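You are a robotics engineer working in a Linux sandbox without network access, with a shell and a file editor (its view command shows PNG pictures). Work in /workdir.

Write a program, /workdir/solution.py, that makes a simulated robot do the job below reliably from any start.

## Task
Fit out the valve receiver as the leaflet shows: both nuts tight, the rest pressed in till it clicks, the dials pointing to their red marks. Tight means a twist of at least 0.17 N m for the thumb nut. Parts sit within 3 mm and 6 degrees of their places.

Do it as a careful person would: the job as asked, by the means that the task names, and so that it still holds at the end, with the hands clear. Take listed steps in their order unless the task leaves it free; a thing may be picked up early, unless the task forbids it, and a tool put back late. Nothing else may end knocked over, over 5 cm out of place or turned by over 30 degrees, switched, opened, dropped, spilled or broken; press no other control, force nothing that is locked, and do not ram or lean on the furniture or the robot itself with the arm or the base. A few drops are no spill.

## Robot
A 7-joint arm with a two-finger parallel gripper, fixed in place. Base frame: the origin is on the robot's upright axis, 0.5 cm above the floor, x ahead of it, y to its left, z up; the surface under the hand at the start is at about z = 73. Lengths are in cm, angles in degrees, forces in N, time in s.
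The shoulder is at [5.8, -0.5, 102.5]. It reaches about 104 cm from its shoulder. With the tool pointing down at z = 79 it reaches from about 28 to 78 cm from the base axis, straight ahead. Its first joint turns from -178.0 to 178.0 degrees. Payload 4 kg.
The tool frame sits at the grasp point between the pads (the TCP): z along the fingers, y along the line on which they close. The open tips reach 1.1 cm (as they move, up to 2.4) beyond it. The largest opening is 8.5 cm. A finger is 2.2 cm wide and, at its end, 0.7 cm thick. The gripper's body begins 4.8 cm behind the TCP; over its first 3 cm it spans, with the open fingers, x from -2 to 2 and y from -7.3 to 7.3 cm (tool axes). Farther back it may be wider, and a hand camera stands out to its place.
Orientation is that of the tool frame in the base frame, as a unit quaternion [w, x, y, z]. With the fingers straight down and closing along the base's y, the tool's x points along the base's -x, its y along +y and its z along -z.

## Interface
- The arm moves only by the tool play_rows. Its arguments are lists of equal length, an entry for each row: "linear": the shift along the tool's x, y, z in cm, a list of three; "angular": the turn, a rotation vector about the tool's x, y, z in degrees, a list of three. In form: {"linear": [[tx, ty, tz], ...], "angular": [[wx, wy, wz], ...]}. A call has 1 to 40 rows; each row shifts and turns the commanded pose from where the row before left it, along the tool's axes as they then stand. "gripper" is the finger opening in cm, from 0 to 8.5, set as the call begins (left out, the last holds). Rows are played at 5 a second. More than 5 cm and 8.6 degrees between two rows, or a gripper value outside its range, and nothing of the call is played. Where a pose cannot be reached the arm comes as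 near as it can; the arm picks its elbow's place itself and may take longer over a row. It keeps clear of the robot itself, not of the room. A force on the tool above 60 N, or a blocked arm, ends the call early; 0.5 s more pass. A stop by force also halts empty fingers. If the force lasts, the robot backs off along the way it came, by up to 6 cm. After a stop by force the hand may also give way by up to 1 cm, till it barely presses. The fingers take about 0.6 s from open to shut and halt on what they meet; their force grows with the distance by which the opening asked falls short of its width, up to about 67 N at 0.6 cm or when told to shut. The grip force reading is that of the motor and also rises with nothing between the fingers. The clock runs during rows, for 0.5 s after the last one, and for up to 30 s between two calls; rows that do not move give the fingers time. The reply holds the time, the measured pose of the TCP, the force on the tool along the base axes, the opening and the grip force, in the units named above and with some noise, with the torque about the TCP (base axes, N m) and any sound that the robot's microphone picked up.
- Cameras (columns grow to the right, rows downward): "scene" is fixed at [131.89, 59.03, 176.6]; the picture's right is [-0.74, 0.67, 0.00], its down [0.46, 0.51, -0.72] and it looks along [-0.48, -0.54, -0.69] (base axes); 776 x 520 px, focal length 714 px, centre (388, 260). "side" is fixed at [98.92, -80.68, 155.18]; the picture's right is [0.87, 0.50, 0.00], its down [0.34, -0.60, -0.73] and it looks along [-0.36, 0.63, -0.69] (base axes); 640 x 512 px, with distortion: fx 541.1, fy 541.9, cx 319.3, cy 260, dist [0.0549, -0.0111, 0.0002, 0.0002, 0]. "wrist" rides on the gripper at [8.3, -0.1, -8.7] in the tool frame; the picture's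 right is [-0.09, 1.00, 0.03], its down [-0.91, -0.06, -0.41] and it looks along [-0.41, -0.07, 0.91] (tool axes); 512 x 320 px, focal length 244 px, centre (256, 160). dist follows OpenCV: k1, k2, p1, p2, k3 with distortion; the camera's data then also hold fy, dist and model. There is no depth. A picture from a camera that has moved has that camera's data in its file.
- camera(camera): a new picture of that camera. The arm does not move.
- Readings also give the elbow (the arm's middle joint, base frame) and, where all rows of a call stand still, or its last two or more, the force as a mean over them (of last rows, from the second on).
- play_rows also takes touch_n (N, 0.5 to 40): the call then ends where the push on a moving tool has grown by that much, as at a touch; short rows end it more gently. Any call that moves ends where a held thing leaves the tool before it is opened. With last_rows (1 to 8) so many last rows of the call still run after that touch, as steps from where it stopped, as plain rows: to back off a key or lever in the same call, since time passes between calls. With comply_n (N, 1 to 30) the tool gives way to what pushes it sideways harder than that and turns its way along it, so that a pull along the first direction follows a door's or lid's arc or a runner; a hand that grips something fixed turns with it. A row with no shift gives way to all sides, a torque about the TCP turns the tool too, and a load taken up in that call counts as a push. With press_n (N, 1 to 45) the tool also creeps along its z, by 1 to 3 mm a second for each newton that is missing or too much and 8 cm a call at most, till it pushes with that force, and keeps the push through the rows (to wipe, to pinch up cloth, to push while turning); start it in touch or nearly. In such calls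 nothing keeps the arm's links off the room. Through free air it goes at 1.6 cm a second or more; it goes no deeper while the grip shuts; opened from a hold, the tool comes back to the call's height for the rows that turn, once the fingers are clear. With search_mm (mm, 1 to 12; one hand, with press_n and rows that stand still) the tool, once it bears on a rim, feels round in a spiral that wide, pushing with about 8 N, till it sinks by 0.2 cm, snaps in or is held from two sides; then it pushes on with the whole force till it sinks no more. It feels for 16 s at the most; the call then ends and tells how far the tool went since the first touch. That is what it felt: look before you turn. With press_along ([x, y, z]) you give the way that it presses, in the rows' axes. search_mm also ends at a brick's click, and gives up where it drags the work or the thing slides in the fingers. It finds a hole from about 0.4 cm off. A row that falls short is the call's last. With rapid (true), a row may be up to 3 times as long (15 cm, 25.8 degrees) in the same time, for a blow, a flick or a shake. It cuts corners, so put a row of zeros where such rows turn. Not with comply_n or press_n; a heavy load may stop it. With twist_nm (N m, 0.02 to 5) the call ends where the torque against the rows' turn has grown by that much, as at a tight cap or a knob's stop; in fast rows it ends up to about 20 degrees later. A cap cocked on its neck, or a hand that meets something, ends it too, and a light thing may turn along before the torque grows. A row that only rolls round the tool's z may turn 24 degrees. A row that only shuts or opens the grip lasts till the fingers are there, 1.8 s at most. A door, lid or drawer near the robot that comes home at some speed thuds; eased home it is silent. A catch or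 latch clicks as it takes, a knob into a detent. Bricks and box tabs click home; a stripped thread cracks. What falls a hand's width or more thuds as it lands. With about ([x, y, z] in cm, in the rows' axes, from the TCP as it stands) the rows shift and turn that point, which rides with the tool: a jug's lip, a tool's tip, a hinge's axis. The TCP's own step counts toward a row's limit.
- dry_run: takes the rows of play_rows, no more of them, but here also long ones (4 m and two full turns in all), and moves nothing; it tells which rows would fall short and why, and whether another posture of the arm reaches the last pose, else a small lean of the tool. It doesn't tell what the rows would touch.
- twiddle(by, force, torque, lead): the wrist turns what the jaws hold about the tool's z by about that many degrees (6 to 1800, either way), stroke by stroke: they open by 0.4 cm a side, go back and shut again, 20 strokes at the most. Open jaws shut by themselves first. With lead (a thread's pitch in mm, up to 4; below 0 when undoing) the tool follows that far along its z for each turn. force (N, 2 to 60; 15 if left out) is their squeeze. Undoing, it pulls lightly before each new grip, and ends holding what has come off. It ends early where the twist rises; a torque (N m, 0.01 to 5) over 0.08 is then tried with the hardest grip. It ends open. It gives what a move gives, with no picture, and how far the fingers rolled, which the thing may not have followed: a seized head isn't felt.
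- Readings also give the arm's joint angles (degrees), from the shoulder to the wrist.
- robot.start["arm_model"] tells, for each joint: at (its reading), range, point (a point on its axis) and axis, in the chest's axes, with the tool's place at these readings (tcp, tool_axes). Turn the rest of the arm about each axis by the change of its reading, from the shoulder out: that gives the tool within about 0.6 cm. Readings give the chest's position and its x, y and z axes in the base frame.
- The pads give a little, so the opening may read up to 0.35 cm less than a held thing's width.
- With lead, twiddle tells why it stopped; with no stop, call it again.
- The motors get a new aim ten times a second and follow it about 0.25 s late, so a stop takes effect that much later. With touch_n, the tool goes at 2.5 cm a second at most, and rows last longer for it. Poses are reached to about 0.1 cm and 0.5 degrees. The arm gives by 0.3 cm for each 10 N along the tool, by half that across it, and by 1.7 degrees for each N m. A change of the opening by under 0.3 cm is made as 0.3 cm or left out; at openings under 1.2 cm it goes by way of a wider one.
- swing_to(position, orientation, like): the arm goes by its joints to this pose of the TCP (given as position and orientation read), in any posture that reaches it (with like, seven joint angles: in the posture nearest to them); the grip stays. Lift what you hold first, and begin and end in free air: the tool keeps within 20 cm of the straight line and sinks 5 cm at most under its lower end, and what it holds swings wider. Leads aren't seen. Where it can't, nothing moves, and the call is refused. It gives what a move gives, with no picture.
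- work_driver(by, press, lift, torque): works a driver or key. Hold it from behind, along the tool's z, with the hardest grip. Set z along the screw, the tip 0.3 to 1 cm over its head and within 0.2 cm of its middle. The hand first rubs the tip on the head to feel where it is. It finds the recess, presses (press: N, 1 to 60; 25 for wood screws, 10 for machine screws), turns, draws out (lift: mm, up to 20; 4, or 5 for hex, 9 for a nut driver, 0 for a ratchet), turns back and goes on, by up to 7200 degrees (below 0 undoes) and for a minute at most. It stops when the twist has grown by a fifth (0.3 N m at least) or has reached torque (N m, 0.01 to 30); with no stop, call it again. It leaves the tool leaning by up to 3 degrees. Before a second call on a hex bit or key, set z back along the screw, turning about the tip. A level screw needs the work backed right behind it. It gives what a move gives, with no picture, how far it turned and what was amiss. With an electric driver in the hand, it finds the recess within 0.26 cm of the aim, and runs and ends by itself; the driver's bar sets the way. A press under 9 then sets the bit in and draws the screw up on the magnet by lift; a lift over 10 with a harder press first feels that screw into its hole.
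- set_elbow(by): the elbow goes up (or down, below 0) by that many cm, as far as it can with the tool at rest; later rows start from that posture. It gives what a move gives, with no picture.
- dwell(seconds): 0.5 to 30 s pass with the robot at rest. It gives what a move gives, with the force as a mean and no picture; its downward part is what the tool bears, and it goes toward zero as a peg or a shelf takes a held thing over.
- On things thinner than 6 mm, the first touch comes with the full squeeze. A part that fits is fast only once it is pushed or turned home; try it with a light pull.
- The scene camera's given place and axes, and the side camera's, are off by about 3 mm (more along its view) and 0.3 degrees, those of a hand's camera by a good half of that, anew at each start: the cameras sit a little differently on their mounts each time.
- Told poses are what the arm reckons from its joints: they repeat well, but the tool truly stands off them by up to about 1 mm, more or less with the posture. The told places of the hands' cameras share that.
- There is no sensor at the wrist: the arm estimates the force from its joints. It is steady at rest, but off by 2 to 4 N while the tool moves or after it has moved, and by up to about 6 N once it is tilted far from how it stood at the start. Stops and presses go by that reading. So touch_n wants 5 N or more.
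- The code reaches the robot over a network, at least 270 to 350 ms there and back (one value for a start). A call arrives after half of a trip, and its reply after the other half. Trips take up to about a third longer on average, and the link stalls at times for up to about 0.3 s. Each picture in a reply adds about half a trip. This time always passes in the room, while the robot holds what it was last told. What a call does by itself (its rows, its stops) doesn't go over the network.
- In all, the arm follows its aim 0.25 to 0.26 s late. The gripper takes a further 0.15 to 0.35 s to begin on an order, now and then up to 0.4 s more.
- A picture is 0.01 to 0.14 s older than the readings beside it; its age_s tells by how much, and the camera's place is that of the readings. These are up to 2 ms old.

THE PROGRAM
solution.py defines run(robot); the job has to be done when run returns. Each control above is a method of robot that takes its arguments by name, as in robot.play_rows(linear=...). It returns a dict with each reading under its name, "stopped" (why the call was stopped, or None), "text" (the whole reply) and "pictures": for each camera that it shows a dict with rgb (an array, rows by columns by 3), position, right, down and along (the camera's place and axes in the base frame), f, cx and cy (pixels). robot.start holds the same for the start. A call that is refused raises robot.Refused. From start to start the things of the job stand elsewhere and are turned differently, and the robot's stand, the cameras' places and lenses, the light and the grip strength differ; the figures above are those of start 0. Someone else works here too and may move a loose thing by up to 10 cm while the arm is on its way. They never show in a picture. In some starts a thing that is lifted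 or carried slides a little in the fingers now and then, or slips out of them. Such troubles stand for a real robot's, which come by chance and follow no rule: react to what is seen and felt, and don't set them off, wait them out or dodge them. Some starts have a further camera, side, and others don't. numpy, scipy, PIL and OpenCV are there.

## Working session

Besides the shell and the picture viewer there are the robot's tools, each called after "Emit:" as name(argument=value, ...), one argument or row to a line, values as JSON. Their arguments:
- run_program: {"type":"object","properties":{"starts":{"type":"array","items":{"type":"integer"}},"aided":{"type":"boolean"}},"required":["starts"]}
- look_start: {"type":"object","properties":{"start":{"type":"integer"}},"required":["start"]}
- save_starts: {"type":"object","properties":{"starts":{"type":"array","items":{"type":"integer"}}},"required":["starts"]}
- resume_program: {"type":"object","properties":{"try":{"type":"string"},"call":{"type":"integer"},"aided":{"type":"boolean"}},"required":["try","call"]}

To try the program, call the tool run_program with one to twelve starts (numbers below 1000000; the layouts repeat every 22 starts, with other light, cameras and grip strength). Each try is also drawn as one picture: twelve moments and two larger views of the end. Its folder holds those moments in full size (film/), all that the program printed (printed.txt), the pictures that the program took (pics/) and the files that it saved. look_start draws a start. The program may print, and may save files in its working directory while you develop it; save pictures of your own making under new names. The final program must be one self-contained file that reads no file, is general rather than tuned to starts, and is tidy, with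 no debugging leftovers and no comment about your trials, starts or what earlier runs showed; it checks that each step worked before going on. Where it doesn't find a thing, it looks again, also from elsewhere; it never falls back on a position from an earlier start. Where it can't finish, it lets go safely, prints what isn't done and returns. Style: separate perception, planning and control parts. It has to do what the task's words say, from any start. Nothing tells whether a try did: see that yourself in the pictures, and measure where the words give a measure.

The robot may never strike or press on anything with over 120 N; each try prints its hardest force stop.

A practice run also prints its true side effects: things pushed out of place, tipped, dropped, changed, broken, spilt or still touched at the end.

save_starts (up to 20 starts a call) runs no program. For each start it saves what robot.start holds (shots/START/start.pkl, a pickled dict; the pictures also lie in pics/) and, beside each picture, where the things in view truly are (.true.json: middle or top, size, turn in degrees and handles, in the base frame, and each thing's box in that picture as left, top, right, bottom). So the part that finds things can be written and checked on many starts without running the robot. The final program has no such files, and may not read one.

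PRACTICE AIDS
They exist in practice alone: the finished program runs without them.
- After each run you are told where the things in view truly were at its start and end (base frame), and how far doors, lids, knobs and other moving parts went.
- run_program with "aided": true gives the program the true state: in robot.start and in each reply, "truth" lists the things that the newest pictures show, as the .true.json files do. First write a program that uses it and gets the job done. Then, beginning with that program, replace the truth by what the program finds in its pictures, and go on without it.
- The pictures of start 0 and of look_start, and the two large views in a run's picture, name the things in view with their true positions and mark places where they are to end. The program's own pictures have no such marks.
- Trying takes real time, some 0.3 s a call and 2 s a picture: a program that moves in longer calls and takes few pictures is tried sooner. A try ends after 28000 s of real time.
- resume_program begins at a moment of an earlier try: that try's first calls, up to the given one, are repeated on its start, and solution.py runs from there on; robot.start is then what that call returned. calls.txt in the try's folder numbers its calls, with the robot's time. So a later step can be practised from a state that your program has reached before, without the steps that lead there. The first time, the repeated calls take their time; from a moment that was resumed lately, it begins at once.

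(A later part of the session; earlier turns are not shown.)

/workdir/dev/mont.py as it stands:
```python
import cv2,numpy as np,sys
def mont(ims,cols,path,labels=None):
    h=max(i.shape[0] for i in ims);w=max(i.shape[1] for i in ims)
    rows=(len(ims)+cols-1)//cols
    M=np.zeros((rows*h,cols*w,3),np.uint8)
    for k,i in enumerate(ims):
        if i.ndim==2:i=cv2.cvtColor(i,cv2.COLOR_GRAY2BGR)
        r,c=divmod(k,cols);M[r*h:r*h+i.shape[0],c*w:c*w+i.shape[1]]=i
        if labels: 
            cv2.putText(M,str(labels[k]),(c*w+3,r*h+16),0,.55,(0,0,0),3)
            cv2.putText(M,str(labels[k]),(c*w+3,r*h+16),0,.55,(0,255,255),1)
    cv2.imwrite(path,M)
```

```bash
cd /workdir && cat src/40_perception.py
```

```text
# ======================================================================================
# Perception: the things on the bench
# ======================================================================================

NOMINAL_TABLE = 73.0
GONE, FOUND, CLEAR = 0.15, 0.35, 0.6


@dataclass(eq=False)
class Part:
    kind: Kind
    shape: Shape
    seat: tuple
    pose: Pose = None
    quality: float = 0.0
    last_seen: np.ndarray = None
    seated: bool = False
    clicked: bool = False
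    done: bool = False
    effort: int = 0
    trouble: str = "it is not fast in its place"
    tried: list = field(default_factory=list)    # tool poses at which it has been handled without getting it seated

    @property
    def middle(self):
        return self.pose(self.shape.middle)

    @property
    def depth(self):
        return self.kind.depth * self.shape.scale


def level_grid(centre, half, step):
    ticks = [np.arange(-h, h + step / 2, step) for h in np.broadcast_to(half, 2)]
    x, y = np.meshgrid(*ticks, indexing="ij")
    return np.dstack([x, y, 0 * x]) + centre


def vote_map(views, material, grid, known=(), within=None):
    """The vote for a material, from -1 to 1, at each point of a grid. Near views count most, known bodies not at all."""
    total, count = 0.0, 0.0
    for view in views:
        cells = view.cells(view.project(grid))
        weight = view.uncovered(known, within)[cells] * unit(view.camera.t - grid)[..., 2] ** 4
        total = total + view.vote(material)[cells] / 100 * weight
        count = count + weight
    return (total - 0.02) / (count + 0.02)


def peaks(values, grid, radius):
    """The strengths and grid points of blobs of about this radius."""
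    cells = radius / norm((grid[0, 1] - grid[0, 0])[:2])
    blobs = cv2.GaussianBlur(values, (0, 0), 0.5 * cells) - 0.8 * cv2.GaussianBlur(values, (0, 0), 1.5 * cells)
    tops = (blobs >= cv2.dilate(blobs, np.ones((2 * int(cells) + 1,) * 2))) & (blobs > 0.04)
    return list(zip(blobs[tops], grid[tops]))


def strongest(finds, apart, count):
    """The points of the strongest finds, no two closer on the table than apart."""
    points = []
    for _, point in sorted(finds, key=lambda find: -find[0]):
        if len(points) < count and all(norm((point - other)[:2]) > apart for other in points):
            points.append(point)
    return points


def spun(shape, middle, rest=np.eye(3), step=15):
    """Poses of a shape with its middle at a point, turned all the way round."""
    return [Pose(R @ rest, middle) @ Pose(t=-shape.middle) for R in turn(np.outer(np.arange(0, 360, step), Z))]


def spot_board(views):
    """The board's rough pose (either way round) from its colour, or None."""
    grid = level_grid((20, 0, NOMINAL_TABLE + 1.3), 95, 1.0)
    teal = (vote_map(views, "teal", grid) > 0).astype(np.uint8)
    teal = cv2.morphologyEx(teal, cv2.MORPH_OPEN, np.ones((3, 3)))
    groups = cv2.connectedComponents(cv2.dilate(teal, np.ones((35, 35))))[1] * teal
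    if teal.sum() < 250:
        return None
    points = grid[groups == 1 + np.argmax(np.bincount(groups.ravel())[1:])]
    (x, y), (width, depth), angle = cv2.minAreaRect(points[:, :2].astype(np.float32))
    return Pose(turn(Z * (angle + 90 * (width < depth))), (x, y, grid[0, 0, 2]))


def quality(shape, pose, views, screens=()):
    """How well the views bear out a shape at a pose: about 1 for a clear find, about 0 for nothing."""
    total = weight = 0.0
    for view in views:
        tracing = Tracing(shape, pose, view, screens)
        if len(tracing.points) > 5:
            colours = rough_scores(shape, pose.R[None], pose(shape.middle)[None], [view])[0, 0]
            total += tracing.share * (1.2 * tracing.evidence(pose) + 0.3 * colours + 0.4 * tracing.contrast(pose))
            weight += tracing.share
    return total / max(weight + 0.1, 1.0)


@dataclass
class Hold:
    """How a part sits in the hand: its pose and the pinch's middle in the tool frame."""
    pose: Pose
    contact: np.ndarray
    width: float
    cost: float
    expected: Pose = None


def squeezed(part, hold):
    """The pose in the hand into which the closing pads bring a part; None if they get no firm hold of it."""
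    closing, scale = hold.pose.R[1], part.shape.scale
    gaps = [norm(hold.pose(pinch.point * scale) - hold.contact) for pinch in part.kind.pinches]
    lines = [(pinch, side * axis) for pinch, gap in zip(part.kind.pinches, gaps) if gap == min(gaps)
             for axis in pinch.axes or [unit(closing * [1, 1, 0])] for side in (1, -1)]
    pinch, axis = max(lines, key=lambda line: line[1] @ closing)
    if angle_between(axis, closing) > 25 or np.isinf(pinch.cost):
        return None
    pose = hold.pose.turned(turn_onto(hold.pose.R @ axis, Y), hold.contact)
    return pose.shifted(-Y * pose(pinch.point * scale)[1])


def refit_hold(part, hold, view):
    """Measures how a part sits in the hand; returns the quality of the fit and whether the part has slid."""
    def fitted(start, slide, tip):
        along = unit(start.axis * [1, 0, 1] + Z * 1e-6)
        frame = Pose(np.c_[np.cross(Y, along), Y, along], hold.contact)
        doubt = [slide, 0.05, slide, 1.5, tip, 0.01 if part.kind.is_round else 1.5, 0.015]
        fit = fit_edges(part.shape, start, views, doubt, frame=frame)
        eye = views[0].camera.t
        as_seen = Pose(fit.pose.R, eye + (fit.pose.t - eye) / fit.growth)
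        return quality(part.shape, as_seen, views) - 0.002 * angle_between(fit.pose.axis, hold.expected.axis), fit.pose

    views = [view.from_tool()]
    mark, hold.pose = fitted(hold.expected, 0.06, 3)
    sag = unit(-view.tool.R[2] * [1, 0, 1])
    others = [fitted(hold.expected.shifted(sag * slide), 0.08, 3) for slide in (0.4, 0.7, 1.0, 1.4)]
    if mark < CLEAR:
        others += [fitted(hold.expected.turned(turn(Y * tip), hold.contact), 0.08, 5) for tip in (-36, -24, -12, 12, 24, 36)]
    if max(mark, *(other_mark for other_mark, _ in others)) < FOUND:
        others += [fitted(fit_roughly(part.shape, [hold.pose], views, [0.5, 0.05, 0.5], [spread, 25, spread])[1], 0.3, 8)
                   for spread in (2, 15)]
    other_mark, other = max(others, key=first)
    slid = other_mark > max(mark + 0.2, FOUND)
    change = hold.pose @ hold.expected.inverse; far = other @ hold.expected.inverse  #dbg
    log('hold q %.2f' % mark, change(hold.contact) - hold.contact, turn_vector(change.R), 'other %.2f' % other_mark, far(hold.contact) - hold.contact, turn_vector(far.R), 'SLID' * bool(slid))  #dbg
    if slid:
        mark, hold.pose, hold.expected = other_mark, other, other
    part.pose = view.tool @ hold.pose
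    return mark, slid


def follow(shape, pose, views, near, tilt, screens):
    """Fits a large thing that may have been pushed a little, with the most care near a point."""
    def fitted(start, reaches):
        return fit_edges(shape, start, views, [0.2, 0.2, 0.1, tilt, tilt, 0.5], reaches, screens, Pose(t=near))

    fit = fitted(pose, (6, 5, 4, 3, 2, 1.5))
    if fit.support < 0.36:
        starts = [pose.shifted(level(angle) * 0.6) for angle in range(0, 360, 60)]
        starts += [pose.turned(turn(Z * angle), near) for angle in (-12, -8, -4, 4, 8, 12)]
        other = max((fitted(start, (12, 9, 6, 4, 3, 2, 1.5)) for start in starts), key=lambda fit: fit.support)
        if other.support > fit.support + 0.03:
            return other
    return fit


class Bench:
    """Where everything on the table is."""

    def __init__(self):
        self.scale, self.table = 1.0, NOMINAL_TABLE
        self.board = self.cabinet = self.leaflet = None
        self.board_shape = self.holder_shape = self.cabinet_shape = self.table_outline = None
        self.leaflet_shape = Shape(leaflet_solids(), spacing=1.2)
        self.cloth = np.empty((0, 3))
        self.parts = []
        self.headroom = 28    # how high over the table there may be things that are not yet known

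    def place(self, frame, seat):
        return frame @ Pose(turn(Z * seat[3]), np.array(seat[:3]) * self.scale)

    def holders(self, kind):
        """The poses in which a kind of part can stand in the holders on the board."""
        turns = range(0, 360, 90) if kind is HORN else [0]
        return [self.place(self.board, (*seat, angle)) for kinds, seat in HOLDERS if kind in kinds for angle in turns]

    def ground(self, points):
        """The height of the table or the board under each point."""
        on_board = (np.abs(self.board.inverse(points))[..., :2] < self.board_shape.bounds[1, :2]).all(-1)
        return np.where(on_board, self.board.t[2], self.table)

    def safe_ground(self, points):
        return np.full(points.shape[:-1], self.table + self.headroom) if self.headroom else self.ground(points)

    def on_table(self, points):
        sides = ConvexHull(self.table_outline[:, :2]).equations
        return (points[..., :2] @ sides[:, :2].T + sides[:, 2] < 0).all(-1)

    def over_cabinet(self, points, margin=0.0):
        return (np.abs(self.cabinet.inverse(points))[..., :2] < self.cabinet_shape.bounds[1, :2] + margin).all(-1)

    def screens(self, but=None, near=None):
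        """The bodies that may hide something (near a point) from a camera."""
        return [(self.cabinet_shape, self.cabinet), (self.leaflet_shape, self.leaflet)] + [
            (part.shape, part.pose) for part in self.parts if part.pose and part is not but
            and (near is None or 1.0 < norm(part.middle - near) < part.shape.radius + 6)]

    @property
    def lost(self):
        return [part for part in self.parts if not part.pose]

    def neighbours(self, part, gap):
        """The loose parts near a part, the nearest first."""
        gaps = {other: norm(other.middle - part.middle) - other.shape.radius
                for other in self.parts if other is not part and other.pose and not other.seated}
        return sorted((other for other in gaps if gaps[other] < gap), key=gaps.get)

    def without(self, parts):
        bench = copy(self)
        bench.parts = [part for part in self.parts if part not in parts]
        return bench

    def obstacles(self, but=None):
        """Points on all that the arm has to keep clear of."""
        bodies = [(self.holder_shape, self.board)] + self.screens(but)
        cloth = [self.cloth + shift for shift in product((-0.4, 0.4), (-0.4, 0.4), [1])]
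        return np.vstack([pose(shape.cloud) for shape, pose in bodies if pose] + cloth)

    def find_board(self, views):
        """Finds the board, and with it the table's height and the size of the whole kit."""
        rough = spot_board(views)
        if rough is None:
            return False
        best = None
        for scale, half_turn in product((0.93, 0.97, 1.01), (0, 180)):
            shape = Shape(board_solids(), scale, 0.9)
            pose = rough @ Pose(turn(Z * half_turn))
            for reaches in ((20, 14, 10, 7), (5, 3, 2, 1.5)):
                fit = fit_edges(shape, pose, views, [3, 3, 1, 0.01, 0.01, 3, 0.03], reaches)
                pose, scale = fit.pose, scale * fit.growth
                shape = Shape(board_solids(), scale, 0.9)
            if best is None or fit.support > best[0]:
                best = fit.support, pose, scale
        support, self.board, scale = best
        self.set_scale(scale)
        return support > 0.25

    def set_scale(self, scale):
        self.scale, self.table = scale, self.board.t[2] - 0.8 * scale
        self.board_shape = Shape(board_solids(), self.scale, 0.5)
        self.holder_shape = Shape(board_solids()[1:], self.scale)
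        self.cabinet_shape = Shape(cabinet_solids(), self.scale, 0.5)
        shapes = {kind: Shape(kind.solids, self.scale) for step in STEPS for kind, _ in step}
        self.parts = [Part(kind, shapes[kind], seat) for step in STEPS for kind, seat in step]

    def find_leaflet(self, views):
        """The leaflet stands along the board's edge."""
        beside = self.board @ Pose(t=(0, 13, self.table - self.board.t[2]))
        _, moved = fit_roughly(self.leaflet_shape, [beside], views, [3, 3, 0], [0, 0, 6])
        fits = [fit_edges(self.leaflet_shape, pose, views, [2, 2, 0.01, 0.01, 0.01, 3], (6, 4, 3, 2), frame=pose)
                for pose in (beside, moved)]
        self.leaflet = max(fits, key=lambda fit: fit.support).pose

    def find_cloth(self, views):
        """Points that fill the space where all views show purple cloth."""
        plan = self.board(level_grid((0, 0, 0), (80, 40), 1.5)).reshape(-1, 3)
        plan = plan[vote_map(views, "purple", plan) > -0.2]
        points = np.vstack([plan + Z * height for height in np.arange(0, 12, 1.5)])
        self.cloth = points[vote_map(views, "purple", points) > 0.3] if len(plan) > 20 else points[:0]

    def find_cabinet(self, views):
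        """Finds the black panel with the white sockets."""
        def fitted(pose):
            return fit_edges(shape, pose, seen, [1, 1, 1, 3, 3, 5], (6, 4, 3, 2, 1.5))

        shape = self.cabinet_shape
        grid = level_grid((*self.board.t[:2], self.board.t[2] + 5.4 * self.scale), 55, 1.5)
        black = vote_map(views, "black", grid, [(self.leaflet_shape, self.leaflet)], self.table_outline)
        for point in strongest(peaks(black, grid, 10), 8, 4) + [grid.mean((0, 1))]:
            seen = self.views_of(point, views, [])
            seeds = np.array_split(spun(shape, point + Z * shape.middle[2], step=10), 6)
            best = max((fitted(fit_roughly(shape, group, seen, [3, 3, 0.3], [1, 1, 10])[1]) for group in seeds),
                       key=lambda fit: fit.support)
            best = max((fitted(self.place(best.pose, (slip, 0, 0, angle))) for slip in (-5.5, 0, 5.5) for angle in (0, 180)),
                       key=lambda fit: fit.support)
            fitted_parts = [(part.shape, self.place(best.pose, part.seat)) for part in self.parts if part.seated]
            log('cabinet q', quality(shape, best.pose, seen, fitted_parts))  #dbg
            if quality(shape, best.pose, seen, fitted_parts) > 0.85 - 0.015 * len(fitted_parts):
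                self.move_cabinet(best.pose)
                return True
        return False

    def views_of(self, point, views, screens, count=3):
        """The nearest views that show a point well."""
        around = point + 1.2 * np.array([X, Y, -X, -Y])
        clear = [view for view in views if view.shows(around).all() and not any(
            shape.hides(pose.inverse(point[None] + Z), pose.inverse(view.camera.t))[0] for shape, pose in screens)]
        return sorted(clear, key=lambda view: norm(view.camera.t - point))[:count]

    def floor(self, points):
        return np.where(self.over_cabinet(points), self.cabinet.t[2], self.ground(points))

    def oddness(self, part, pose):
        """A penalty for a pose in which the part would float, sink into the bench or stand on edge."""
        points = pose(part.shape.vertices)
        clearance = (points[:, 2] - (self.floor if self.over_cabinet(points).all() else self.ground)(points)).min()
        ups = [R[2] for R in turn(np.array([0 * Z, *part.kind.rests]))]
        if part.kind.period == 180:
            lean = min(angle_between(np.abs(pose.R[2]), np.abs(up)) for up in ups)
        else:
            lean = min(abs(angle_between(pose.axis, Z) - angle_between(up, Z)) for up in ups)
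        return max(0.8 * (-0.3 - clearance), 0.3 * (clearance - 0.6), 0) + min((lean / 80) ** 2, 0.15)

    def resting(self, part, cue):
        """The ways in which a part may rest on level ground with one material's middle over the origin."""
        points, labels, names = part.shape.patches
        key = points[labels == names.index(cue)].mean(0)
        return [Pose(rest, -rest @ key - Z * ((part.shape.vertices - key) @ rest[2]).min())
                for rest in turn(np.array([0 * Z, *part.kind.rests]))], key

    def fitted(self, part, pose, views, screens=(), reaches=(3, 2, 1.5), tilt=5):
        """The (quality, pose) of a part after its edges are fitted."""
        pose = fit_edges(part.shape, pose, views, [0.3] * 3 + [tilt, tilt, 5], reaches, screens,
                         Pose(t=pose(part.shape.middle))).pose
        return quality(part.shape, pose, views, screens) - self.oddness(part, pose), pose

    def sharpen(self, part, pose, views, screens):
        """The best (quality, pose) among a pose, tipped versions of it and those that look much the same.

        A pose in which the part stands or lies flat is taken if it is nearly as good.
        """
        def best_of(poses, tilt=5):
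            return max((self.fitted(part, pose, views, screens, (4, 3, 2, 1.5, 1.2), tilt) for pose in poses), key=first)

        body = part.shape.solids[0].bounds.mean(0)
        _, pose = best_of([pose] + [pose.turned(turn(level(a) * 14), pose(body)) for a in (0, 120, 240)])
        twins = [pose @ Pose().turned(turn(vector), body) for vector in part.kind.twins]
        if len(twins) > 3:
            twins.sort(key=lambda twin: -quality(part.shape, twin, views))
        mark, pose = best_of([pose] + twins[:3])
        up = max((pose.R @ axis for axis in ([Z, Y, -Y] if part.kind.period == 180 else [Z])), key=lambda axis: axis[2])
        if angle_between(up, Z) < 25:
            flat_mark, flat = best_of([pose.turned(turn_onto(up, Z), pose(body))], 0.01)
            if flat_mark > mark - 0.05:
                return max(mark, flat_mark), flat
        return mark, pose

    def tumbled(self, part, middle, views, screens):
        """The best (quality, pose) of a part near a point, however it is turned."""
        seeds = [Pose(R, middle) @ Pose(t=-part.shape.middle) for R in Rotation.random(1200, 0).as_matrix()]
        poses = [fit_roughly(part.shape, group, views, [0.15 * part.shape.radius] * 3, [12] * 3)[1]
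                 for group in np.array_split(seeds, 60)]
        finds = sorted((self.fitted(part, pose, views, screens) for pose in poses), key=first)
        return max((self.sharpen(part, pose, views, screens) for _, pose in finds[-4:]), key=first)

    def candidates(self, part, views, cue, point):
        """The (quality, pose, views) of a part for each way in which it may rest at a point."""
        seen = self.views_of(point, views, self.screens(part, point))
        for rest in self.resting(part, cue)[0] if seen else []:
            seeds = [Pose(R, (*point[:2], self.floor(point))) @ rest for R in turn(np.outer(range(0, 360, 10), Z))]
            score, pose = fit_roughly(part.shape, seeds, seen, np.array([0.2, 0.2, 0.1]) * part.shape.radius,
                                      [7, 7, 15], give_up=0.05)
            if score > 0.2:
                yield *self.fitted(part, pose, seen), seen

    def in_holders(self, part, views, centre, radius):
        """The (quality, pose, views) of a part for each holder near a point in which it may stand."""
        for pose in self.holders(part.kind):
            middle = pose(part.shape.middle)
            if norm((middle - centre)[:2]) < radius and (seen := self.views_of(middle, views, self.screens(part, middle))):
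                yield *self.fitted(part, pose, seen), seen

    def is_free(self, part, pose):
        """Whether a part could be at a pose without being inside something else."""
        points = pose(part.shape.skin(0.5)[0])
        return not any(shape.holds(placed.inverse(points), margin).mean() > 0.3 for shape, placed, margin in [
            (self.holder_shape, self.board, 0.15), *[(*body, 0.3) for body in self.screens(part)]])

    def places(self, part, cue, views, grid, count):
        """Where over a grid of points, on the table or on the cabinet, one of the part's materials shows."""
        x, y, _ = np.moveaxis(self.leaflet.inverse(grid), -1, 0)
        on_cabinet = grid[0, 0, 2] > self.table + 3
        open_table = (self.over_cabinet(grid) == on_cabinet) & ((np.abs(x) > 21) | (y < 0.5)) & (
            cv2.blur(vote_map(views, "purple", grid + Z), (5, 5)) < -0.2)
        rests, key = self.resting(part, cue)
        known = self.screens()[int(on_cabinet):] + [(self.holder_shape, self.board)] * (cue in ("amber", "brass", "yellow"))
        finds = []
        for height in {round(rest(key)[2] + 0.5 + extra) for rest, extra in [(rests[0], 1), *product(rests, [0])]}:
            votes = np.maximum(vote_map(views, cue, grid + Z * height, known, self.table_outline), -0.2) + 0.2
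            finds += peaks(votes * open_table, grid + Z * height, min(0.55 * part.shape.radius, 2.2))
        return strongest(finds, 1.5, count)

    def find_parts(self, parts, views, centre, half, on_cabinet=False):
        """Looks for these parts round a point, the large ones first and the clearest finds first."""
        height = self.cabinet.t[2] - 0.4 if on_cabinet else self.table + 0.4
        grid = Pose(self.board.R, (*centre[:2], height))(level_grid((0, 0, 0), half, 0.5))
        for part in parts:
            part.pose, part.quality = None, 0.0
        tried = {}
        for size, needed in ((3.5, CLEAR), (2.5, CLEAR), (0, CLEAR), (2.5, FOUND), (0, FOUND)):
            wanted = [part for part in parts if part.pose is None and part.shape.radius > size * self.scale]
            finds = []
            for kind, part in {part.kind: part for part in wanted}.items():
                finds += [(kind, *find) for find in self.in_holders(part, views, centre, norm(np.ones(2) * half))]
                for cue in kind.cues:
                    for point in self.places(part, cue, views, grid, 4 if needed == CLEAR else 12):
                        if (kind, cue, *point) not in tried:
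                            tried[kind, cue, *point] = list(self.candidates(part, views, cue, point))
                        finds += [(kind, *find) for find in tried[kind, cue, *point]]
            for kind, mark, pose, seen in sorted(finds, key=lambda find: -find[1]):
                part = next((part for part in wanted if part.kind is kind and part.pose is None), None)
                if part and mark > needed - 0.15 and self.is_free(part, pose):
                    mark, pose = self.sharpen(part, pose, seen, self.screens(part, pose(part.shape.middle)))
                    if mark > needed:
                        part.pose, part.quality = pose, mark

    def find_table(self, views):
        """The outline of the wood round the board."""
        grid = Pose(self.board.R, (*self.board.t[:2], self.table))(level_grid((0, 0, 0), (70, 45), 1.0))
        wood = sum(np.pad(view.table / 50 - 1, 1)[view.cells(view.project(grid))] * view.shows(grid) for view in views)
        beside_board = (np.abs(self.board.inverse(grid))[..., :2] < self.board_shape.bounds[1, :2] + 5).all(-1)
        areas = cv2.connectedComponents(cv2.morphologyEx(((wood > 0) | beside_board).astype(np.uint8),
                                                         cv2.MORPH_OPEN, np.ones((3, 3))))[1]
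        inside = grid[areas == areas[70, 45]]
        self.table_outline = inside[ConvexHull(inside[:, :2]).vertices]

    def find_fixtures(self, views):
        """Finds all but the parts."""
        if not self.find_board(views):
            return False
        self.find_table(views)
        self.find_leaflet(views)
        self.find_cloth(views)
        if not self.find_cabinet(views):
            return False
        self.headroom = 14
        return True

    def refit(self, part, views):
        """Finds a part anew in close views of the place where it was, and its neighbours with it."""
        part.last_seen = middle = part.middle
        board = follow(self.board_shape, self.board, views, middle, 0.001, self.screens())
        if board.support > 0.2:
            self.board, self.table = board.pose, board.pose.t[2] - 0.8 * self.scale
        for other in self.neighbours(part, 6):
            screens = self.screens(other, other.middle)
            if len(self.views_of(other.middle, views, screens)) > 1:
                other.last_seen = other.middle
                other.quality, pose = self.sharpen(other, other.pose, views, screens)
                log('neighbour', other.kind.name, '%.2f' % other.quality)  #dbg
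                other.pose = pose if other.quality > GONE else None
        mark, pose = self.sharpen(part, part.pose, views, self.screens(part, middle))
        self.find_parts([part], views, middle, 4 if mark > CLEAR else 14, self.over_cabinet(middle))
        log('refit %.2f search %.2f' % (mark, part.quality), 'board z %.2f support %.2f' % (self.board.t[2], board.support))  #dbg
        if mark > max(part.quality, FOUND):
            part.pose, part.quality = pose, mark
        if part.quality < 0.9:
            mark, pose = self.tumbled(part, part.middle if part.pose else middle, views, self.screens(part, middle))
            log('tumbled %.2f' % mark)  #dbg
            if mark > max(part.quality + 0.03, FOUND) and self.is_free(part, pose):
                part.pose, part.quality = pose, mark
        self.find_parts([other for other in self.lost if other is not part], views, middle, 12)
        if part.pose and part.kind in VALVES:
            holder = min(self.holders(part.kind), key=lambda holder: norm(part.pose.t - holder.t))
            standing = norm(part.pose.t - holder.t) < 0.5 and part.pose.axis[2] > 0.98
            upright = Pose(turn_onto(Z, part.pose.axis) @ holder.R, part.pose.t)
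            part.pose = upright if standing else fit_roll(part.shape, part.pose, views)

    def confirm(self, part, view):
        """Corrects a part's pose by a last view from the hand over it; False if it is no longer there."""
        screens = self.screens(part, part.middle)
        part.pose = fit_edges(part.shape, part.pose, [view], [0.1, 0.1, 0.02, 0.3, 0.3, 0.5, 0.015],
                              screens=screens, frame=Pose(t=part.middle)).pose
        return quality(part.shape, part.pose, [view], screens) > GONE

    def refit_cabinet(self, views, near):
        """Measures the cabinet anew, with the most care near a point; False if the views show that it is not there."""
        screens = [(part.shape, part.pose) for part in self.parts if part.pose and self.over_cabinet(part.middle, 3)]
        if max(Tracing(self.cabinet_shape, self.cabinet, view, screens).share for view in views) < 0.25:
            log('cabinet unseen')  #dbg
            return True
        fit = follow(self.cabinet_shape, self.cabinet, views, near, 0.2, screens)
        change = fit.pose @ self.cabinet.inverse  #dbg
        log('cabinet', change(near) - near, turn_vector(change.R), 'support %.2f' % fit.support)  #dbg
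        if fit.support > 0.2:
            self.move_cabinet(fit.pose)
        return fit.support > 0.2

    def seat(self, part):
        return self.place(self.cabinet, part.seat)

    def misfit(self, part):
        """A part's pose relative to its seat."""
        return self.seat(part).inverse @ part.pose

    def is_in_seat(self, part):
        misfit = self.misfit(part)
        return norm(misfit.t[:2]) < 0.3 and abs(misfit.t[2]) < 0.75 * part.depth and angle_between(misfit.axis, Z) < 10

    def move_cabinet(self, pose):
        self.cabinet = pose
        for part in self.parts:
            if part.seated:
                part.pose = self.place(pose, part.seat)
```

```bash
cd /workdir && cat src/55_transfers.py
```

```text
# ======================================================================================
# Planning: how to hold a part so that it can be both taken and put in its place
# ======================================================================================

# By how much the fingers may open beyond a part's width, with the room wanted round them and the cost.
CLEARANCES = [(0.45, 0.0, 1.5), (0.9, 0.15, 0.5), (1.8, 0.35, 0.0)]
# How far the finger tips reach past the middle of a pinch, and how far to its side the pads stand.
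PAD_PLACES = np.array([(1.3, 0), (0.9, 0), *product((0.6, 0.35, 0.1), (0, -0.4, 0.4, -0.75, 0.75)), (-0.15, 0)])
RELAY_COST = 1.0
HOVER = 3.0


class Grips:
    """Ways to hold a part: tool poses in its frame, and the pinches' middles in the tool frame."""

    def __init__(self, tools, contacts, widths, waisted, costs, period):
        self.tools, self.contacts, self.widths, self.costs = tools, contacts, widths, costs
        self.waisted = waisted    # whether the part is wider elsewhere than between the pads
        self.twins = [Pose(turn(Z * angle)) for angle in range(0, 360, period or 15)]

    @classmethod
    def along(cls, part, lines, down, leans, period):
        """Grips that close along lines (pinch, axis, cost), with the tool leaning about each."""
        columns = []
        depths, sides = PAD_PLACES.T
        for pinch, axis, cost in lines:
            point = pinch.point * part.shape.scale
            offsets = part.shape.cloud - point
            along = offsets @ axis
            near = along[dot(offsets, offsets) - along ** 2 < 1.1]
            width, middle = round(np.ptp(near) + 0.05, 1), (near.min() + near.max()) / 2
            if width > 8.0:
                continue
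            wider = offsets[np.abs(along - middle) > width / 2 + 0.04][::3]
            contacts = np.c_[sides, 0 * sides, tip_reach(width) - depths]
            costs = cost + 0.7 * (1.3 - depths) ** 2 + 0.5 * np.abs(sides)
            for ahead in turn(np.outer(leans, axis)) @ unit(down - axis * (axis @ down)):
                R = np.c_[np.cross(axis, ahead), axis, ahead]
                x, _, z = (wider @ R).T[..., None]
                good = ~((np.abs(x + sides) < 1.1) & (z < depths) & (z > depths - 3.75)).any(0)
                good &= bool(pinch.axes) | (depths + 0.55 * abs(ahead[2]) > 0.3)
                columns.append([np.asarray(column)[good] for column in (
                    [R] * len(good), point + axis * middle - contacts @ R.T, contacts, [width] * len(good),
                    [len(wider) > 0] * len(good), costs)])
        R, t, *others = map(np.concatenate, zip(*columns))
        return cls(Poses(R, t), *others, period)

    @classmethod
    def firm(cls, part, roll, camera):
        """The grips in which a part stays as it is. Those in which it hides its foot from the camera cost more."""
        fan = [level(roll + angle) for angle in range(0, part.kind.period or 15, 15)]
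        lines = [(pinch, axis, pinch.cost)
                 for pinch in part.kind.pinches if np.isfinite(pinch.cost) for axis in pinch.axes or fan]
        leans = [0] + [side * a for a in (12, 24, 35, 45, 55, 65, 78, 90, 105, 120, 140, 180) for side in (1, -1)]
        grips = cls.along(part, lines, -Z, leans, part.kind.period)
        eyes = grips.tools(camera[None])[:, 0]
        if part.kind in VALVES:
            grips.costs += 0.6 * np.clip((55 - angle_between(eyes, Z)) / 20, 0, 1)
        if part.kind is HORN:
            grips.costs += 1.5 * part.shape.hides(np.tile(-1.2 * X, (len(eyes), 1)), eyes) * (eyes[:, 2] > 4)
        return grips

    @classmethod
    def makeshift(cls, part):
        """Grips from any side, for getting a part out of an awkward place; it may turn in them."""
        lines = []
        for pinch, angle, tilt in product(part.kind.pinches, range(0, 360, 15), (0, -14, 14, -28, 28)):
            axis = unit(level(angle) + Z * np.tan(np.radians(tilt))) @ part.pose.R
            skew = np.arccos(min(np.abs(np.array(pinch.axes) @ axis).max() if pinch.axes else norm(axis[:2]), 1))
            if skew < 0.3 or part.kind is not HORN:
                lines.append((pinch, axis, 1 + 1.5 * skew + min(pinch.cost, 1.5)))
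        return cls.along(part, lines, -part.pose.R[2], (0, -14, 14, -28, 28, -45, 45, -60, 60), 360)

    @classmethod
    def present(cls, part, hold):
        """The one grip in which a part is being held."""
        return cls(Poses.of([hold.pose.inverse]), hold.contact[None], np.array([round(hold.width, 1)]),
                   np.zeros(1, bool), np.zeros(1), part.kind.period)


def way_out(tool):
    """The way up that slides the pads along themselves."""
    return unit(Z - tool.R[:, 1] * tool.R[2, 1])


def roll_of(part, hold):
    """The heading, in a part's own frame, of the line across it that is to be level while it lies."""
    if hold:
        return heading(hold.pose.R[1])
    return heading(np.cross(part.pose.R[2], Z)) if abs(part.pose.axis[2]) < 0.9 else 0


@dataclass
class Stance:
    """Where the hand takes or leaves a part, and how far it may open there."""
    cost: float
    part: Pose = None
    hold: Hold = None
    wrist_way: int = 0
    opening: float = 0.0
    direct: bool = True

    def __bool__(self):
        return bool(np.isfinite(self.cost))

    @property
    def tool(self):
        return self.part @ self.hold.pose.inverse


class Site:
    """A place of a part, and what each of the wanted grips costs there."""

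    def __init__(self, room, part, pose, grips, lean_cost, wanted=True):
        self.room, self.pose, self.grips = room, pose, grips
        self.tools = Poses.of([pose @ twin @ grips.tools for twin in grips.twins])
        self.widths = np.tile(grips.widths, len(grips.twins))
        self.around = room.close_up(pose(part.shape.middle))
        self.itself = Relief(lambda grid: 0 * grid[..., 2], pose(part.shape.cloud), pose(part.shape.middle), 9, 0.1)
        leans, tilts = angle_between(self.tools.axis, -Z), self.tools.R[:, 2, 1]
        possible = np.resize(wanted, len(leans)) & (leans < 92) & (np.abs(tilts) < 0.6)
        self.all_costs = np.where(possible, lean_cost * (leans / 45) ** 2 + 6 * tilts ** 2, np.inf)
        for tool in part.tried:
            self.all_costs += 2 * np.exp(-3 * ((self.tools.R - tool.R) ** 2).sum((1, 2)) - norm(self.tools.t - tool.t) / 2)
        self.ways, self.openings = np.zeros(len(leans), int), np.zeros(len(leans))
        for more_costs in (self.posture_costs, self.pad_costs, self.body_costs):
            chosen = np.flatnonzero(np.isfinite(self.all_costs))
            for width in set(self.widths[chosen]):
                group = chosen[self.widths[chosen] == width]
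                for batch in np.array_split(group, len(group) // 500 + 1):
                    self.all_costs[batch] += more_costs(batch, width)
        self.costs = self.all_costs.reshape(len(grips.twins), -1).min(0)

    def posture_costs(self, batch, _):
        low, high = (self.room.arm.postures(self.tools[batch].shifted(Z * height)) for height in (0, HOVER))
        costs = np.where(np.abs(high - low).max(-1) < 40, np.maximum(strain(low), strain(high)), np.inf)
        self.ways[batch] = costs.argmin(0)
        return np.where(self.room.arm_gaps(low[0]) > 0.5, costs.min(0), np.inf)

    def pad_costs(self, batch, width):
        tools, costs = self.tools[batch], np.full(len(batch), np.inf)
        gaps = self.around.gaps(tools(hand_points(width)[0]), 0.0)
        under = self.itself.gaps(tools(hand_points(round(width + 0.6, 1))[0]), 0.1) < 0
        fitting = np.flatnonzero((gaps > 0.08) & ~(under & self.grips.waisted[batch % len(self.grips.costs)]))
        for extra, margin, cost in CLEARANCES:
            opening = min(round(width + extra, 2), 8.5)
            fitting = fitting[self.around.gaps(tools[fitting](hand_points(opening)[0]), margin) > 0.08]
            costs[fitting], self.openings[batch[fitting]] = cost, opening
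        return costs + 2 * np.maximum(0.3 - gaps, 0)

    def body_costs(self, batch, width):
        points = self.tools[batch](hand_points(min(round(width + 0.9, 1), 8.5))[1])
        gaps = np.minimum(self.room.relief.gaps(points, 0.4), self.itself.gaps(points, 0.1))
        cramped = self.room.relief.gaps(points, 1.0) < 0.7
        self.openings[batch[cramped]] = np.minimum(self.openings[batch[cramped]], width + 0.9)
        return np.where(gaps > 0.2, 0.8 * cramped, np.inf)

    def stance(self, index, cost):
        grips = self.grips
        twin, grip = divmod(index, len(grips.costs))
        hold = Hold(grips.tools[grip].inverse, grips.contacts[grip], grips.widths[grip], grips.costs[grip])
        return Stance(cost, self.pose @ grips.twins[twin], hold, self.ways[index], self.openings[index])

    def best(self, other_costs=0.0):
        """The stance for the grip that costs least, together with what it costs elsewhere."""
        costs = self.grips.costs + self.costs + other_costs
        grip = costs.argmin()
        return self.stance(self.all_costs[grip::len(costs)].argmin() * len(costs) + grip, costs[grip])


class Planner:
    """Plans the way of one part to its seat: straight there, or by a place where it is laid down and taken anew."""

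    def __init__(self, arm, camera, bench, part, hold=None):
        self.bench, self.part, self.seat = bench, part, bench.seat(part)
        self.room = Room(arm, bench, part)
        self.hold, self.roll = hold, roll_of(part, hold)
        self.firm = Grips.firm(part, self.roll, camera)
        self.lean_cost = 4 if part.kind is NUT else 1
        self.goal = self.site(self.seat, self.firm, self.lean_cost)

    def site(self, pose, grips, lean_cost=0.5, wanted=True):
        return Site(self.room, self.part, pose, grips, lean_cost, wanted)

    def free_spots(self, count):
        """Level places in easy reach with much room round them."""
        bench, shoulder = self.bench, self.room.arm.shoulder
        grid = bench.board(level_grid((0, -6, 0), (42, 18), 1.0)).reshape(-1, 3)
        grid[:, 2] = bench.ground(grid)
        size = self.part.shape.radius + 1
        rings = grid[:, None] + circle(size, 12)
        even = (np.ptp(bench.ground(rings), axis=1) < 0.1) & bench.on_table(grid[:, None] + circle(size + 6, 12)).all(1)
        scores = sum(self.room.relief.gaps(grid[:, None], size + margin) > -height
                     for margin, height in ((0, 0.1), (1.5, 0.1), (3, 1), (5, 2), (8, 4), (12, 8)))
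        scores = np.where(even & (self.room.relief.gaps(grid[:, None], size - 0.5) > -0.1), scores, -np.inf)
        scores = scores - np.abs(norm((grid - shoulder)[:, :2]) - 52) / 5
        return strongest([find for find in zip(scores, grid) if np.isfinite(find[0])], 8, count)

    @cached_property
    def relays(self):
        """Poses in which the part may be laid down, each with the cost of getting it from there to its seat."""
        part, kind = self.part, self.part.kind
        rests = [turn(kind.rests[0]) @ turn(Z * -self.roll * kind.is_round)]
        if kind in (TRANSFORMER, NUT, DIAL):
            rests = [np.eye(3)] + (rests if part.pose.axis[2] < -0.5 else [])
        poses = self.laid_out(rests) + (self.bench.holders(kind) if kind is HORN else [])
        wanted = self.firm.costs + self.goal.costs < self.goal.best().cost + 6
        return sorted(((self.site(pose, self.firm, wanted=wanted).best(self.goal.costs).cost, pose) for pose in poses), key=first)

    def laid_out(self, rests):
        """Poses at free places in which the part is turned as in these rests, with any heading."""
        shape = self.part.shape
        poses = [Pose(R @ rest, spot) @ Pose(t=-shape.middle) for spot in self.free_spots(4) for rest in rests
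                 for R in turn(np.outer(range(0, 360, 30), Z))]
        return [pose.shifted(Z * (pose(shape.middle)[2] - pose(shape.vertices)[:, 2].min())) for pose in poses]

    def by_relay(self, relays, grips, costs_so_far, to_beat):
        """The best site for laying the part down and the cost of going on from there, if it beats a cost."""
        best = None
        for onward, pose in relays:
            if onward + (grips.costs + costs_so_far).min() / 2 + 0.3 >= to_beat:
                break
            site = self.site(pose, grips, wanted=np.isfinite(costs_so_far))
            cost = onward + site.best(costs_so_far).cost / 2
            if cost < to_beat:
                best, to_beat = site, cost
        return best, to_beat

    def taking(self, aside=False):
        """The stance for taking the part, to its seat or only aside."""
        source = self.site(self.part.pose, self.firm)
        best = Stance(np.inf) if aside else source.best(self.goal.costs)
        for makeshift in (False, True):
            if best.cost < 4 + 1.5 * makeshift:
                break
            if makeshift:
                source = self.site(self.part.pose, Grips.makeshift(self.part))
            relay, cost = self.by_relay(self.relays, source.grips, source.costs, best.cost - RELAY_COST)
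            if relay:
                best = source.best(relay.costs)
                best.cost, best.direct = cost + RELAY_COST, False
                best.note = ('makeshift' if makeshift else 'relay')  #dbg
        if not best:
            best = source.best()
            best.direct = False
            best.note = 'anyhow'  #dbg
        return best

    def seating(self, taken):
        """The stance for putting the part into its seat as it is held, unless it had better be taken anew."""
        def best(hold):
            return self.site(self.seat, Grips.present(self.part, hold), self.lean_cost).best(self.hold.cost)

        stance, change = best(self.hold), self.hold.pose @ taken.hold.pose.inverse
        if not taken.direct:
            return stance if stance.cost < 4 else Stance(np.inf)
        as_planned = norm(change(self.hold.contact) - self.hold.contact) < 0.4 and norm(turn_vector(change.R)) < 6
        return best(taken.hold) if as_planned and not stance else stance

    def laying_down(self, anyhow):
        """The stance for laying the held part down: well for taking it again, or just as it hangs."""
        relays = [(0, pose) for pose in self.laid_out([self.part.pose.R])] if anyhow else self.relays
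        for drop in (0, 0.3, 0.8, 2) if anyhow else (0, 0.3):
            raised = [(cost, pose.shifted(Z * drop)) for cost, pose in relays]
            if site := self.by_relay(raised, Grips.present(self.part, self.hold), np.zeros(1), np.inf)[0]:
                return site.best()
        return Stance(np.inf)

    def raking(self):
        """How the shut fingers can push the part to a better place: their pose, the wrist way and the shift; or None."""
        part, options = self.part, []
        body = part.pose(part.shape.skin(0.3)[0])
        scene = Relief(self.room.ground, np.vstack([self.room.points, part.pose(part.shape.cloud)]), part.middle, 16, 0.1)
        for way, length in product(map(level, range(0, 360, 20)), (1.5, 3, 6, 9)):
            end, path = part.middle + way * length, body + way * np.arange(0.5, length + 0.1, 0.5)[:, None, None]
            if self.room.close_up(part.middle).gaps(path, 0.0).min() > -0.4 and self.bench.on_table(end + way * 6):
                ease = min(self.site(part.pose.shifted(way * length), self.firm).best().cost, 8)
                options.append((ease + max(norm((end - self.room.arm.shoulder)[:2]) - 65, 0) / 2 - length / 10, way * length))
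        return next(filter(None, (self.push(body, scene, shift) for _, shift in sorted(options, key=first))), None)

    def push(self, body, scene, shift):
        """The pose and wrist way from which the shut fingers can give the part a shift, and their own shift; or None."""
        room, middle, way, (pads, rest) = self.room, self.part.middle, unit(shift), hand_points(0)
        R = np.array([turn(level(side) * lean) @ turn(Z * roll) @ turn(Y * 180) for lean in (0, 20, 35, 50, 62, 72)
                      for side in range(0, 360 if lean else 1, 20) for roll in range(0, 360, 30)])
        tips, height = Poses(R, np.zeros((len(R), 3)))(pads), np.ptp(body[:, 2])
        low = tips[..., 2] - tips[..., 2].min(1, keepdims=True) < 0.6 * height
        noses = (tips * low[..., None]).sum(1) / low.sum(1, keepdims=True)
        behind = np.where(low, (tips - noses[:, None]) @ way, 0).max(1) + ((middle - body) @ way).max() + 0.5
        places = middle - noses - np.outer(behind, way)
        places[:, 2] = body[:, 2].min() - tips[..., 2].min(1)
        lifts = np.maximum(0.25 - scene.gaps(tips + places[:, None], 0.1), 0.25)
        start, halfway, end = (Poses(R, places + np.outer(lifts, Z) + (shift + way / 2) * share) for share in (0, 0.5, 1))
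        before, after = room.arm.postures(start), room.arm.postures(end)
        clear = (lifts < 0.6 * height) & (room.arm_gaps(before[0]) > 0.5) & (np.abs(after - before).max(-1) < 60)
        for tools in (start, halfway, end):
            clear &= (room.close_up(middle).gaps(tools(pads), 0.0) > 0.1) & (room.relief.gaps(tools(rest), 0.4) > 0.3)
        costs = np.where(clear, np.maximum(strain(before), strain(after)) + 2 * lifts + R[:, 2, 2], np.inf)
        wrist_way, index = np.unravel_index(costs.argmin(), costs.shape)
        return (start[index], wrist_way, shift + way / 2) if np.isfinite(costs.min()) else None

    def stroke(self):
        """The stance at which the longest easy stroke for turning a seated nut begins, and its angle."""
        site, twins = self.goal, len(self.firm.twins)
        costs = site.all_costs.reshape(twins, -1)
        joints = self.room.arm.postures(site.tools)[site.ways, np.arange(len(site.ways))].reshape(twins, -1, 7)
        smooth = np.abs(joints - np.roll(joints, 1, 0)).max(-1) < 35
        best, worst = (np.inf, 0, 0), costs
        for steps in range(1, 12):
            worst = np.where(np.roll(smooth, steps - 1, 0), np.maximum(worst, np.roll(costs, steps, 0)), np.inf)
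            total = worst / 3 + self.firm.costs + 5 * np.abs(self.firm.contacts[:, 0]) + 14 / steps
            best = min(best, (total.min(), total.argmin(), steps))
        cost, index, steps = best
        return site.stance(index, cost), 15 * steps
```

```bash
cd /workdir && cat dev/lib.py | head -120; cat dev/brief.py; cat dev/show.py; ls runs | tail -14
```

```text
"""exec the src files into this module"""
import os
os.environ['OMP_NUM_THREADS']='1';os.environ['OPENBLAS_NUM_THREADS']='1'
import glob,sys,time,pickle
sys.path.insert(0,'/workdir/dev')
for _f in sorted(glob.glob('/workdir/src/*.py')): exec(compile(open(_f).read(),_f,'exec'))
import data as D
from mont import mont
def draw(view,items,k=2,centre=None,half=None,out=None,dots=False):
    """overlay (shape,pose) items; optional crop round a 3D centre"""
    if centre is not None:
        u=view.project(np.array(centre));h=half*view.focal/norm(centre-view.camera.t);k=out/2/h;off=out/2-k*u;size=(out,out)
    else: off=np.array([k/2-.5]*2);size=tuple(int(x*k) for x in view.size)
    im=cv2.warpAffine(view.rgb[...,::-1].copy(),np.array([[k,0,off[0]],[0,k,off[1]]]),size,flags=cv2.INTER_CUBIC)
    for n,(sh,po) in enumerate(items):
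        P,S,M,C=sh.outline(po.inverse(view.camera.t));ok=view.shows(po(P))
        for a,b,o in zip(view.project(po(P-S*.25))*k+off,view.project(po(P+S*.25))*k+off,ok):
            if max(abs(a).max(),abs(b).max())<5000:cv2.line(im,tuple((a*16).astype(int)),tuple((b*16).astype(int)),(255,0,255) if o else (0,255,0),1,cv2.LINE_AA,4)
    return im
def tool_of(r):
    q=r['orientation'];return Pose(Rotation.from_quat([q[1],q[2],q[3],q[0]]).as_matrix(),r['position'])
def told_mount(s):
    S=D.start(s);return tool_of(S).inverse@View(S['pictures']['wrist']).camera
_cache={}
def load(s,run='00[56]'):
    """-> list of (name, View), truth, scale"""
    L=D.log(s,run);W=[l for l in L if l[0]!='scene']
    M=calibrate_mount(told_mount(s),[w[1] for w in W[:8]],8.52)
    T=D.truth(L);cab=D.get(T,'cabinet') or D.get(D.truth(D.log(s)),'cabinet')
    V=[(l[0],View(l[1],M,8.52) if l[0]!='scene' else View(l[1])) for l in L]
    for (n,v),l in zip(V,L):v.truth=l[2];v.name=n
    return [v for n,v in V],T,(cab[0]['size'][0]+cab[0]['size'][1])/46
def param_fit(fn,par,inst,free=None,reaches=(3,2,2,1.5,1.5,1.2,1.2),scale_sd=1e-4,spacing=.25,damp=.15):
    """inst: list of [pose,views,scale]; par dict updated in place"""
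    free=free or list(par)
    for reach in reaches:
        n=len(free);H=np.eye(n)/damp**2;g=np.zeros(n);sup=[]
        sh=Shape(fn(par),1,spacing);eps=1e-6
        shs=[Shape(fn({**par,k:par[k]+eps}),1,spacing) for k in free]
        for x in shs:x.hides=lambda p,e:sh._last
        oh=sh.hides
        def hid(p,e): sh._last=oh(p,e);return sh._last
        sh.hides=hid
        back=[]
        for I in inst:
            pose,views,s=I;J=[];r=[];w=[];ll=0
            for v in views:
                eye=pose.inverse(v.camera.t)/s
                P,S,M,C=sh.outline(eye);keep=v.shows(pose(P*s))
                if keep.sum()<3:continue
                try:dP=np.stack([(x.outline(eye)[0]-P)/eps for x in shs],1)[keep]*s@pose.R.T
                except Exception as e:continue
                t=Tracing.__new__(Tracing);t.view=v;t.points=P[keep]*s;t.spans=S[keep]*s;t.trust=np.where(C[keep],.4,1);t.materials=M[keep]
                m,ra,le,cl=t.match(pose,reach);Q=pose(t.points)-pose.t
                J.append(np.c_[ra,np.radians(np.cross(Q,ra)),dot(ra,Q),dot(dP,ra[:,None])]);r.append(m)
                wd=max(.5*reach,.8);w.append(le*cl/(1+(m/wd)**2)**2/wd**2);ll+=le.sum()
            if not J:continue
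            J=np.vstack(J);r=np.concatenate(r);w=np.concatenate(w);A=(J.T*w)@J;b=(J.T*w)@r;sup.append(w.sum()*wd**2/ll)
            A[:7,:7]+=np.diag(np.array([.3,.3,.3,3,3,3,scale_sd])**-2.);Ai=np.linalg.inv(A[:7,:7])
            H+=A[7:,7:]-A[7:,:7]@Ai@A[:7,7:];g+=b[7:]-A[7:,:7]@Ai@b[:7];back.append((I,Ai,A[:7,7:],b[:7]))
        d=np.linalg.solve(H,g)
        for k,x in zip(free,d):par[k]+=x
        for I,Ai,B,b in back:
            x=Ai@(b-B@d);I[0]=Pose(turn(x[3:6])@I[0].R,I[0].t+x[:3]);I[2]*=1+x[6]
    print({k:round(float(par[k]),3) for k in par},'support',np.round(np.mean(sup),3))
def bench(s):
    d=pickle.load(open(f'/workdir/tmp/bench{s}.pkl','rb'));B=Bench();P=[p and Pose(*p) for p in d['poses']]
    B.board,B.cabinet,B.leaflet=P[:3];B.set_scale(d['scale']);B.cloth=d['cloth'];B.table_outline=d['table_outline']
    for p,q in zip(B.parts,P[3:]):p.pose=q
    B.headroom=0
    return B
def unplain(d):
    v=View.__new__(View);v.rgb=cv2.imdecode(d['rgb'],1);v.focal=d['f'];v.centre=d['centre'];v.camera=Pose(*d['camera']);v.opening=d['opening'];v.size=np.array(v.rgb.shape[1::-1]);v.votes={}
    if d['tool']:v.tool=Pose(*d['tool'])
    return v
def bench_of(d):
    B=Bench();P=[p and Pose(*p) for p in d['poses']]
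    B.board,B.cabinet,B.leaflet=P[:3];B.set_scale(d['scale']);B.cloth=d['cloth'];B.table_outline=d['table_outline'];B.headroom=0
    for p,q,s in zip(B.parts,P[3:],d['seats']):p.pose=q;p.seated=bool(s)
    return B
def records(run,s,name='views'):
    out=[]
    with open(f'/workdir/runs/{run:03d}_start{s}/{name}.pkl','rb') as f:
        while True:
            try:out.append(pickle.load(f))
            except EOFError:return out
def rec(run,s,n):
    r=[r for r in records(run,s) if r['name'].startswith(f'd{n:03d}')][0];B=bench_of(r['state'])
    return B,(B.parts[r['part']] if r['part'] is not None else None),[unplain(v) for v in r['views']],r
def starts_of(run):return sorted(int(d.split('start')[1]) for d in glob.glob(f'/workdir/runs/{run:03d}_start*'))
def sheet(ims,C=6,path='/workdir/tmp/a.png'):
    ims=list(ims);C=min(C,len(ims));ims+=[ims[0]*0]*(-len(ims)%C)
    cv2.imwrite(path,np.vstack([np.hstack(ims[k:k+C]) for k in range(0,len(ims),C)]))
def tag(im,text):
    cv2.putText(im,text,(3,14),0,.45,(0,255,255),1,cv2.LINE_AA);return im
def key_of(kind):return {'orange coil':'orange','green coil':'green','pilot light':'pilot','thumb nut':'nut'}.get(kind.name,kind.name)
import sys,re
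# usage: brief.py RUN_START [regex] ; one line per attempt
run,s=sys.argv[1].split('_'); flt=sys.argv[2] if len(sys.argv)>2 else ''
out=[];pokes=[];nuts=[]
def flush():
    global pokes,nuts
    if pokes:
        h=lambda l:re.search(r' h (\S+)',l)[1]
        out[-1]+=f' P{len(pokes)}'+(f'(h{h(pokes[0])} {pokes[-1][5:pokes[-1].index("]")+1]})' if len(pokes)>1 else '')+';'
    if nuts:
        out[-1]+=f' NUT {len(nuts)}x sum {sum(a for a,b in nuts)} last {nuts[-3:]};'
    pokes=[];nuts=[]
for l in open(f'/workdir/runs/{int(run):03d}_start{s}/log.txt'):
    l=re.sub(r' +',' ',l.rstrip()).replace('[ ','[').replace(' ]',']')
    if l.startswith('poke'): pokes.append(l);continue
    if l.startswith('NUT'): nuts.append((int(l.split()[2]),float(l.split()[4])));continue
    if not l.startswith(' .') and '_stuck' not in l: flush()
    if l.startswith('=='):
        m=re.match(r'== (.*) attempt (\d+) call (\d+) t (\d+)',l); out.append(f'{m[1]}#{m[2]} c{m[3]} t{m[4]}:')
    elif not out:
        if l.startswith('!'):print(l)
        continue
    elif l.startswith(' .'):
        for k in ('REFUSED','WANTED'):
            if k in l and not out[-1].endswith(k+';'): out[-1]+=' '+k+';'
        m=re.search(r"'heard': '([^']*)'",l)
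        if m and m[1]!='snap': out[-1]+=' HEARD '+m[1]+';'
    elif l.startswith('plan'): w=l.split();out[-1]+=f' {w[1]} {w[2]}/{float(w[4]):.0f};'
    elif l.startswith('seating'): w=l.split();out[-1]+=f' S{w[1]}/{float(w[3]):.0f};'
    elif l.startswith('stroke'): w=l.split();out[-1]+=f' stroke {w[1]} {w[2]}/{float(w[4]):.0f};'
    elif l.startswith('laying'): out[-1]+=' L'+l[7:l.index('[')].strip()+';'
    elif l.startswith('hold'):
        if 'SLID' in l: out[-1]+=' SLID;'
    elif l.startswith('cabinet ['):
        v=[float(x) for x in re.findall(r'-?\d+\.\d*',l)]
        if max(map(abs,v[:3]))>0.3 or max(map(abs,v[3:6]))>1.2 or v[6]<.3: out[-1]+=f' CAB({v[0]:.1f} {v[1]:.1f} {v[2]:.1f} {v[5]:.1f} s{v[6]});'
    elif l.startswith(('searched','noclick')): out[-1]+=' '+l[:2]+l[l.index('['):l.index(']')+1]+';'
    elif l.startswith('pressed'): force=l.split()[1]
    elif l.startswith('CLICK'): out[-1]+=f' CLICK{force};';force=''
    elif l.startswith(('TROUBLE','!')): out[-1]+=' '+l[:70]+';'
    elif re.match(r'd\d+_(inspect|search)',l): out[-1]+=' '+l[:4]+'s'*('search' in l)+(' q'+l.split()[2] if ' q ' in l else ' lost')+';'
    elif re.match(r'd\d+_done',l): out[-1]+=' '+l[:4];force=''
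flush()
for o in out:
    if re.search(flt,o): print(o)
"""python dev/show.py RUN_START:n,n-m [more] -> tmp/a.png ; env W=tile size, C=columns"""
import sys,glob,cv2,os,numpy as np
W=int(os.environ.get('W',300));C=int(os.environ.get('C',4));ims=[]
for a in sys.argv[1:]:
    r,ns=a.split(':');run,st=r.split('_')
    for n in ns.split(','):
        lo,hi=(n.split('-')*2)[:2] if '-' in n else (n,n)
        for k in range(int(lo),int(hi)+1):
            for f in glob.glob(f'/workdir/runs/{int(run):03d}_start{st}/d{k:03d}_*.jpg'):
                im=cv2.imread(f)
                tiles=[im[:,j:j+400] for j in range(0,im.shape[1],400)] if im.shape[0]==400 else [np.pad(im[:,j:j+512],((96,96),(0,0),(0,0))) for j in range(0,im.shape[1],512)] if im.shape[0]==320 else [im]
                for t in tiles:
                    t=cv2.resize(t,(W,W),interpolation=cv2.INTER_AREA);cv2.putText(t,st+':'+os.path.basename(f)[1:-4],(3,14),0,.45,(0,255,255),1,cv2.LINE_AA);ims.append(t)
C=min(C,len(ims));ims+=[ims[0]*0]*(-len(ims)%C)
cv2.imwrite('/workdir/tmp/a.png',np.vstack([np.hstack(ims[k:k+C]) for k in range(0,len(ims),C)]))
009_start3
009_start8
010_start0
010_start1
010_start13
010_start14
010_start15
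010_start16
010_start2
010_start29
010_start3
010_start31
010_start4
010_start6
```

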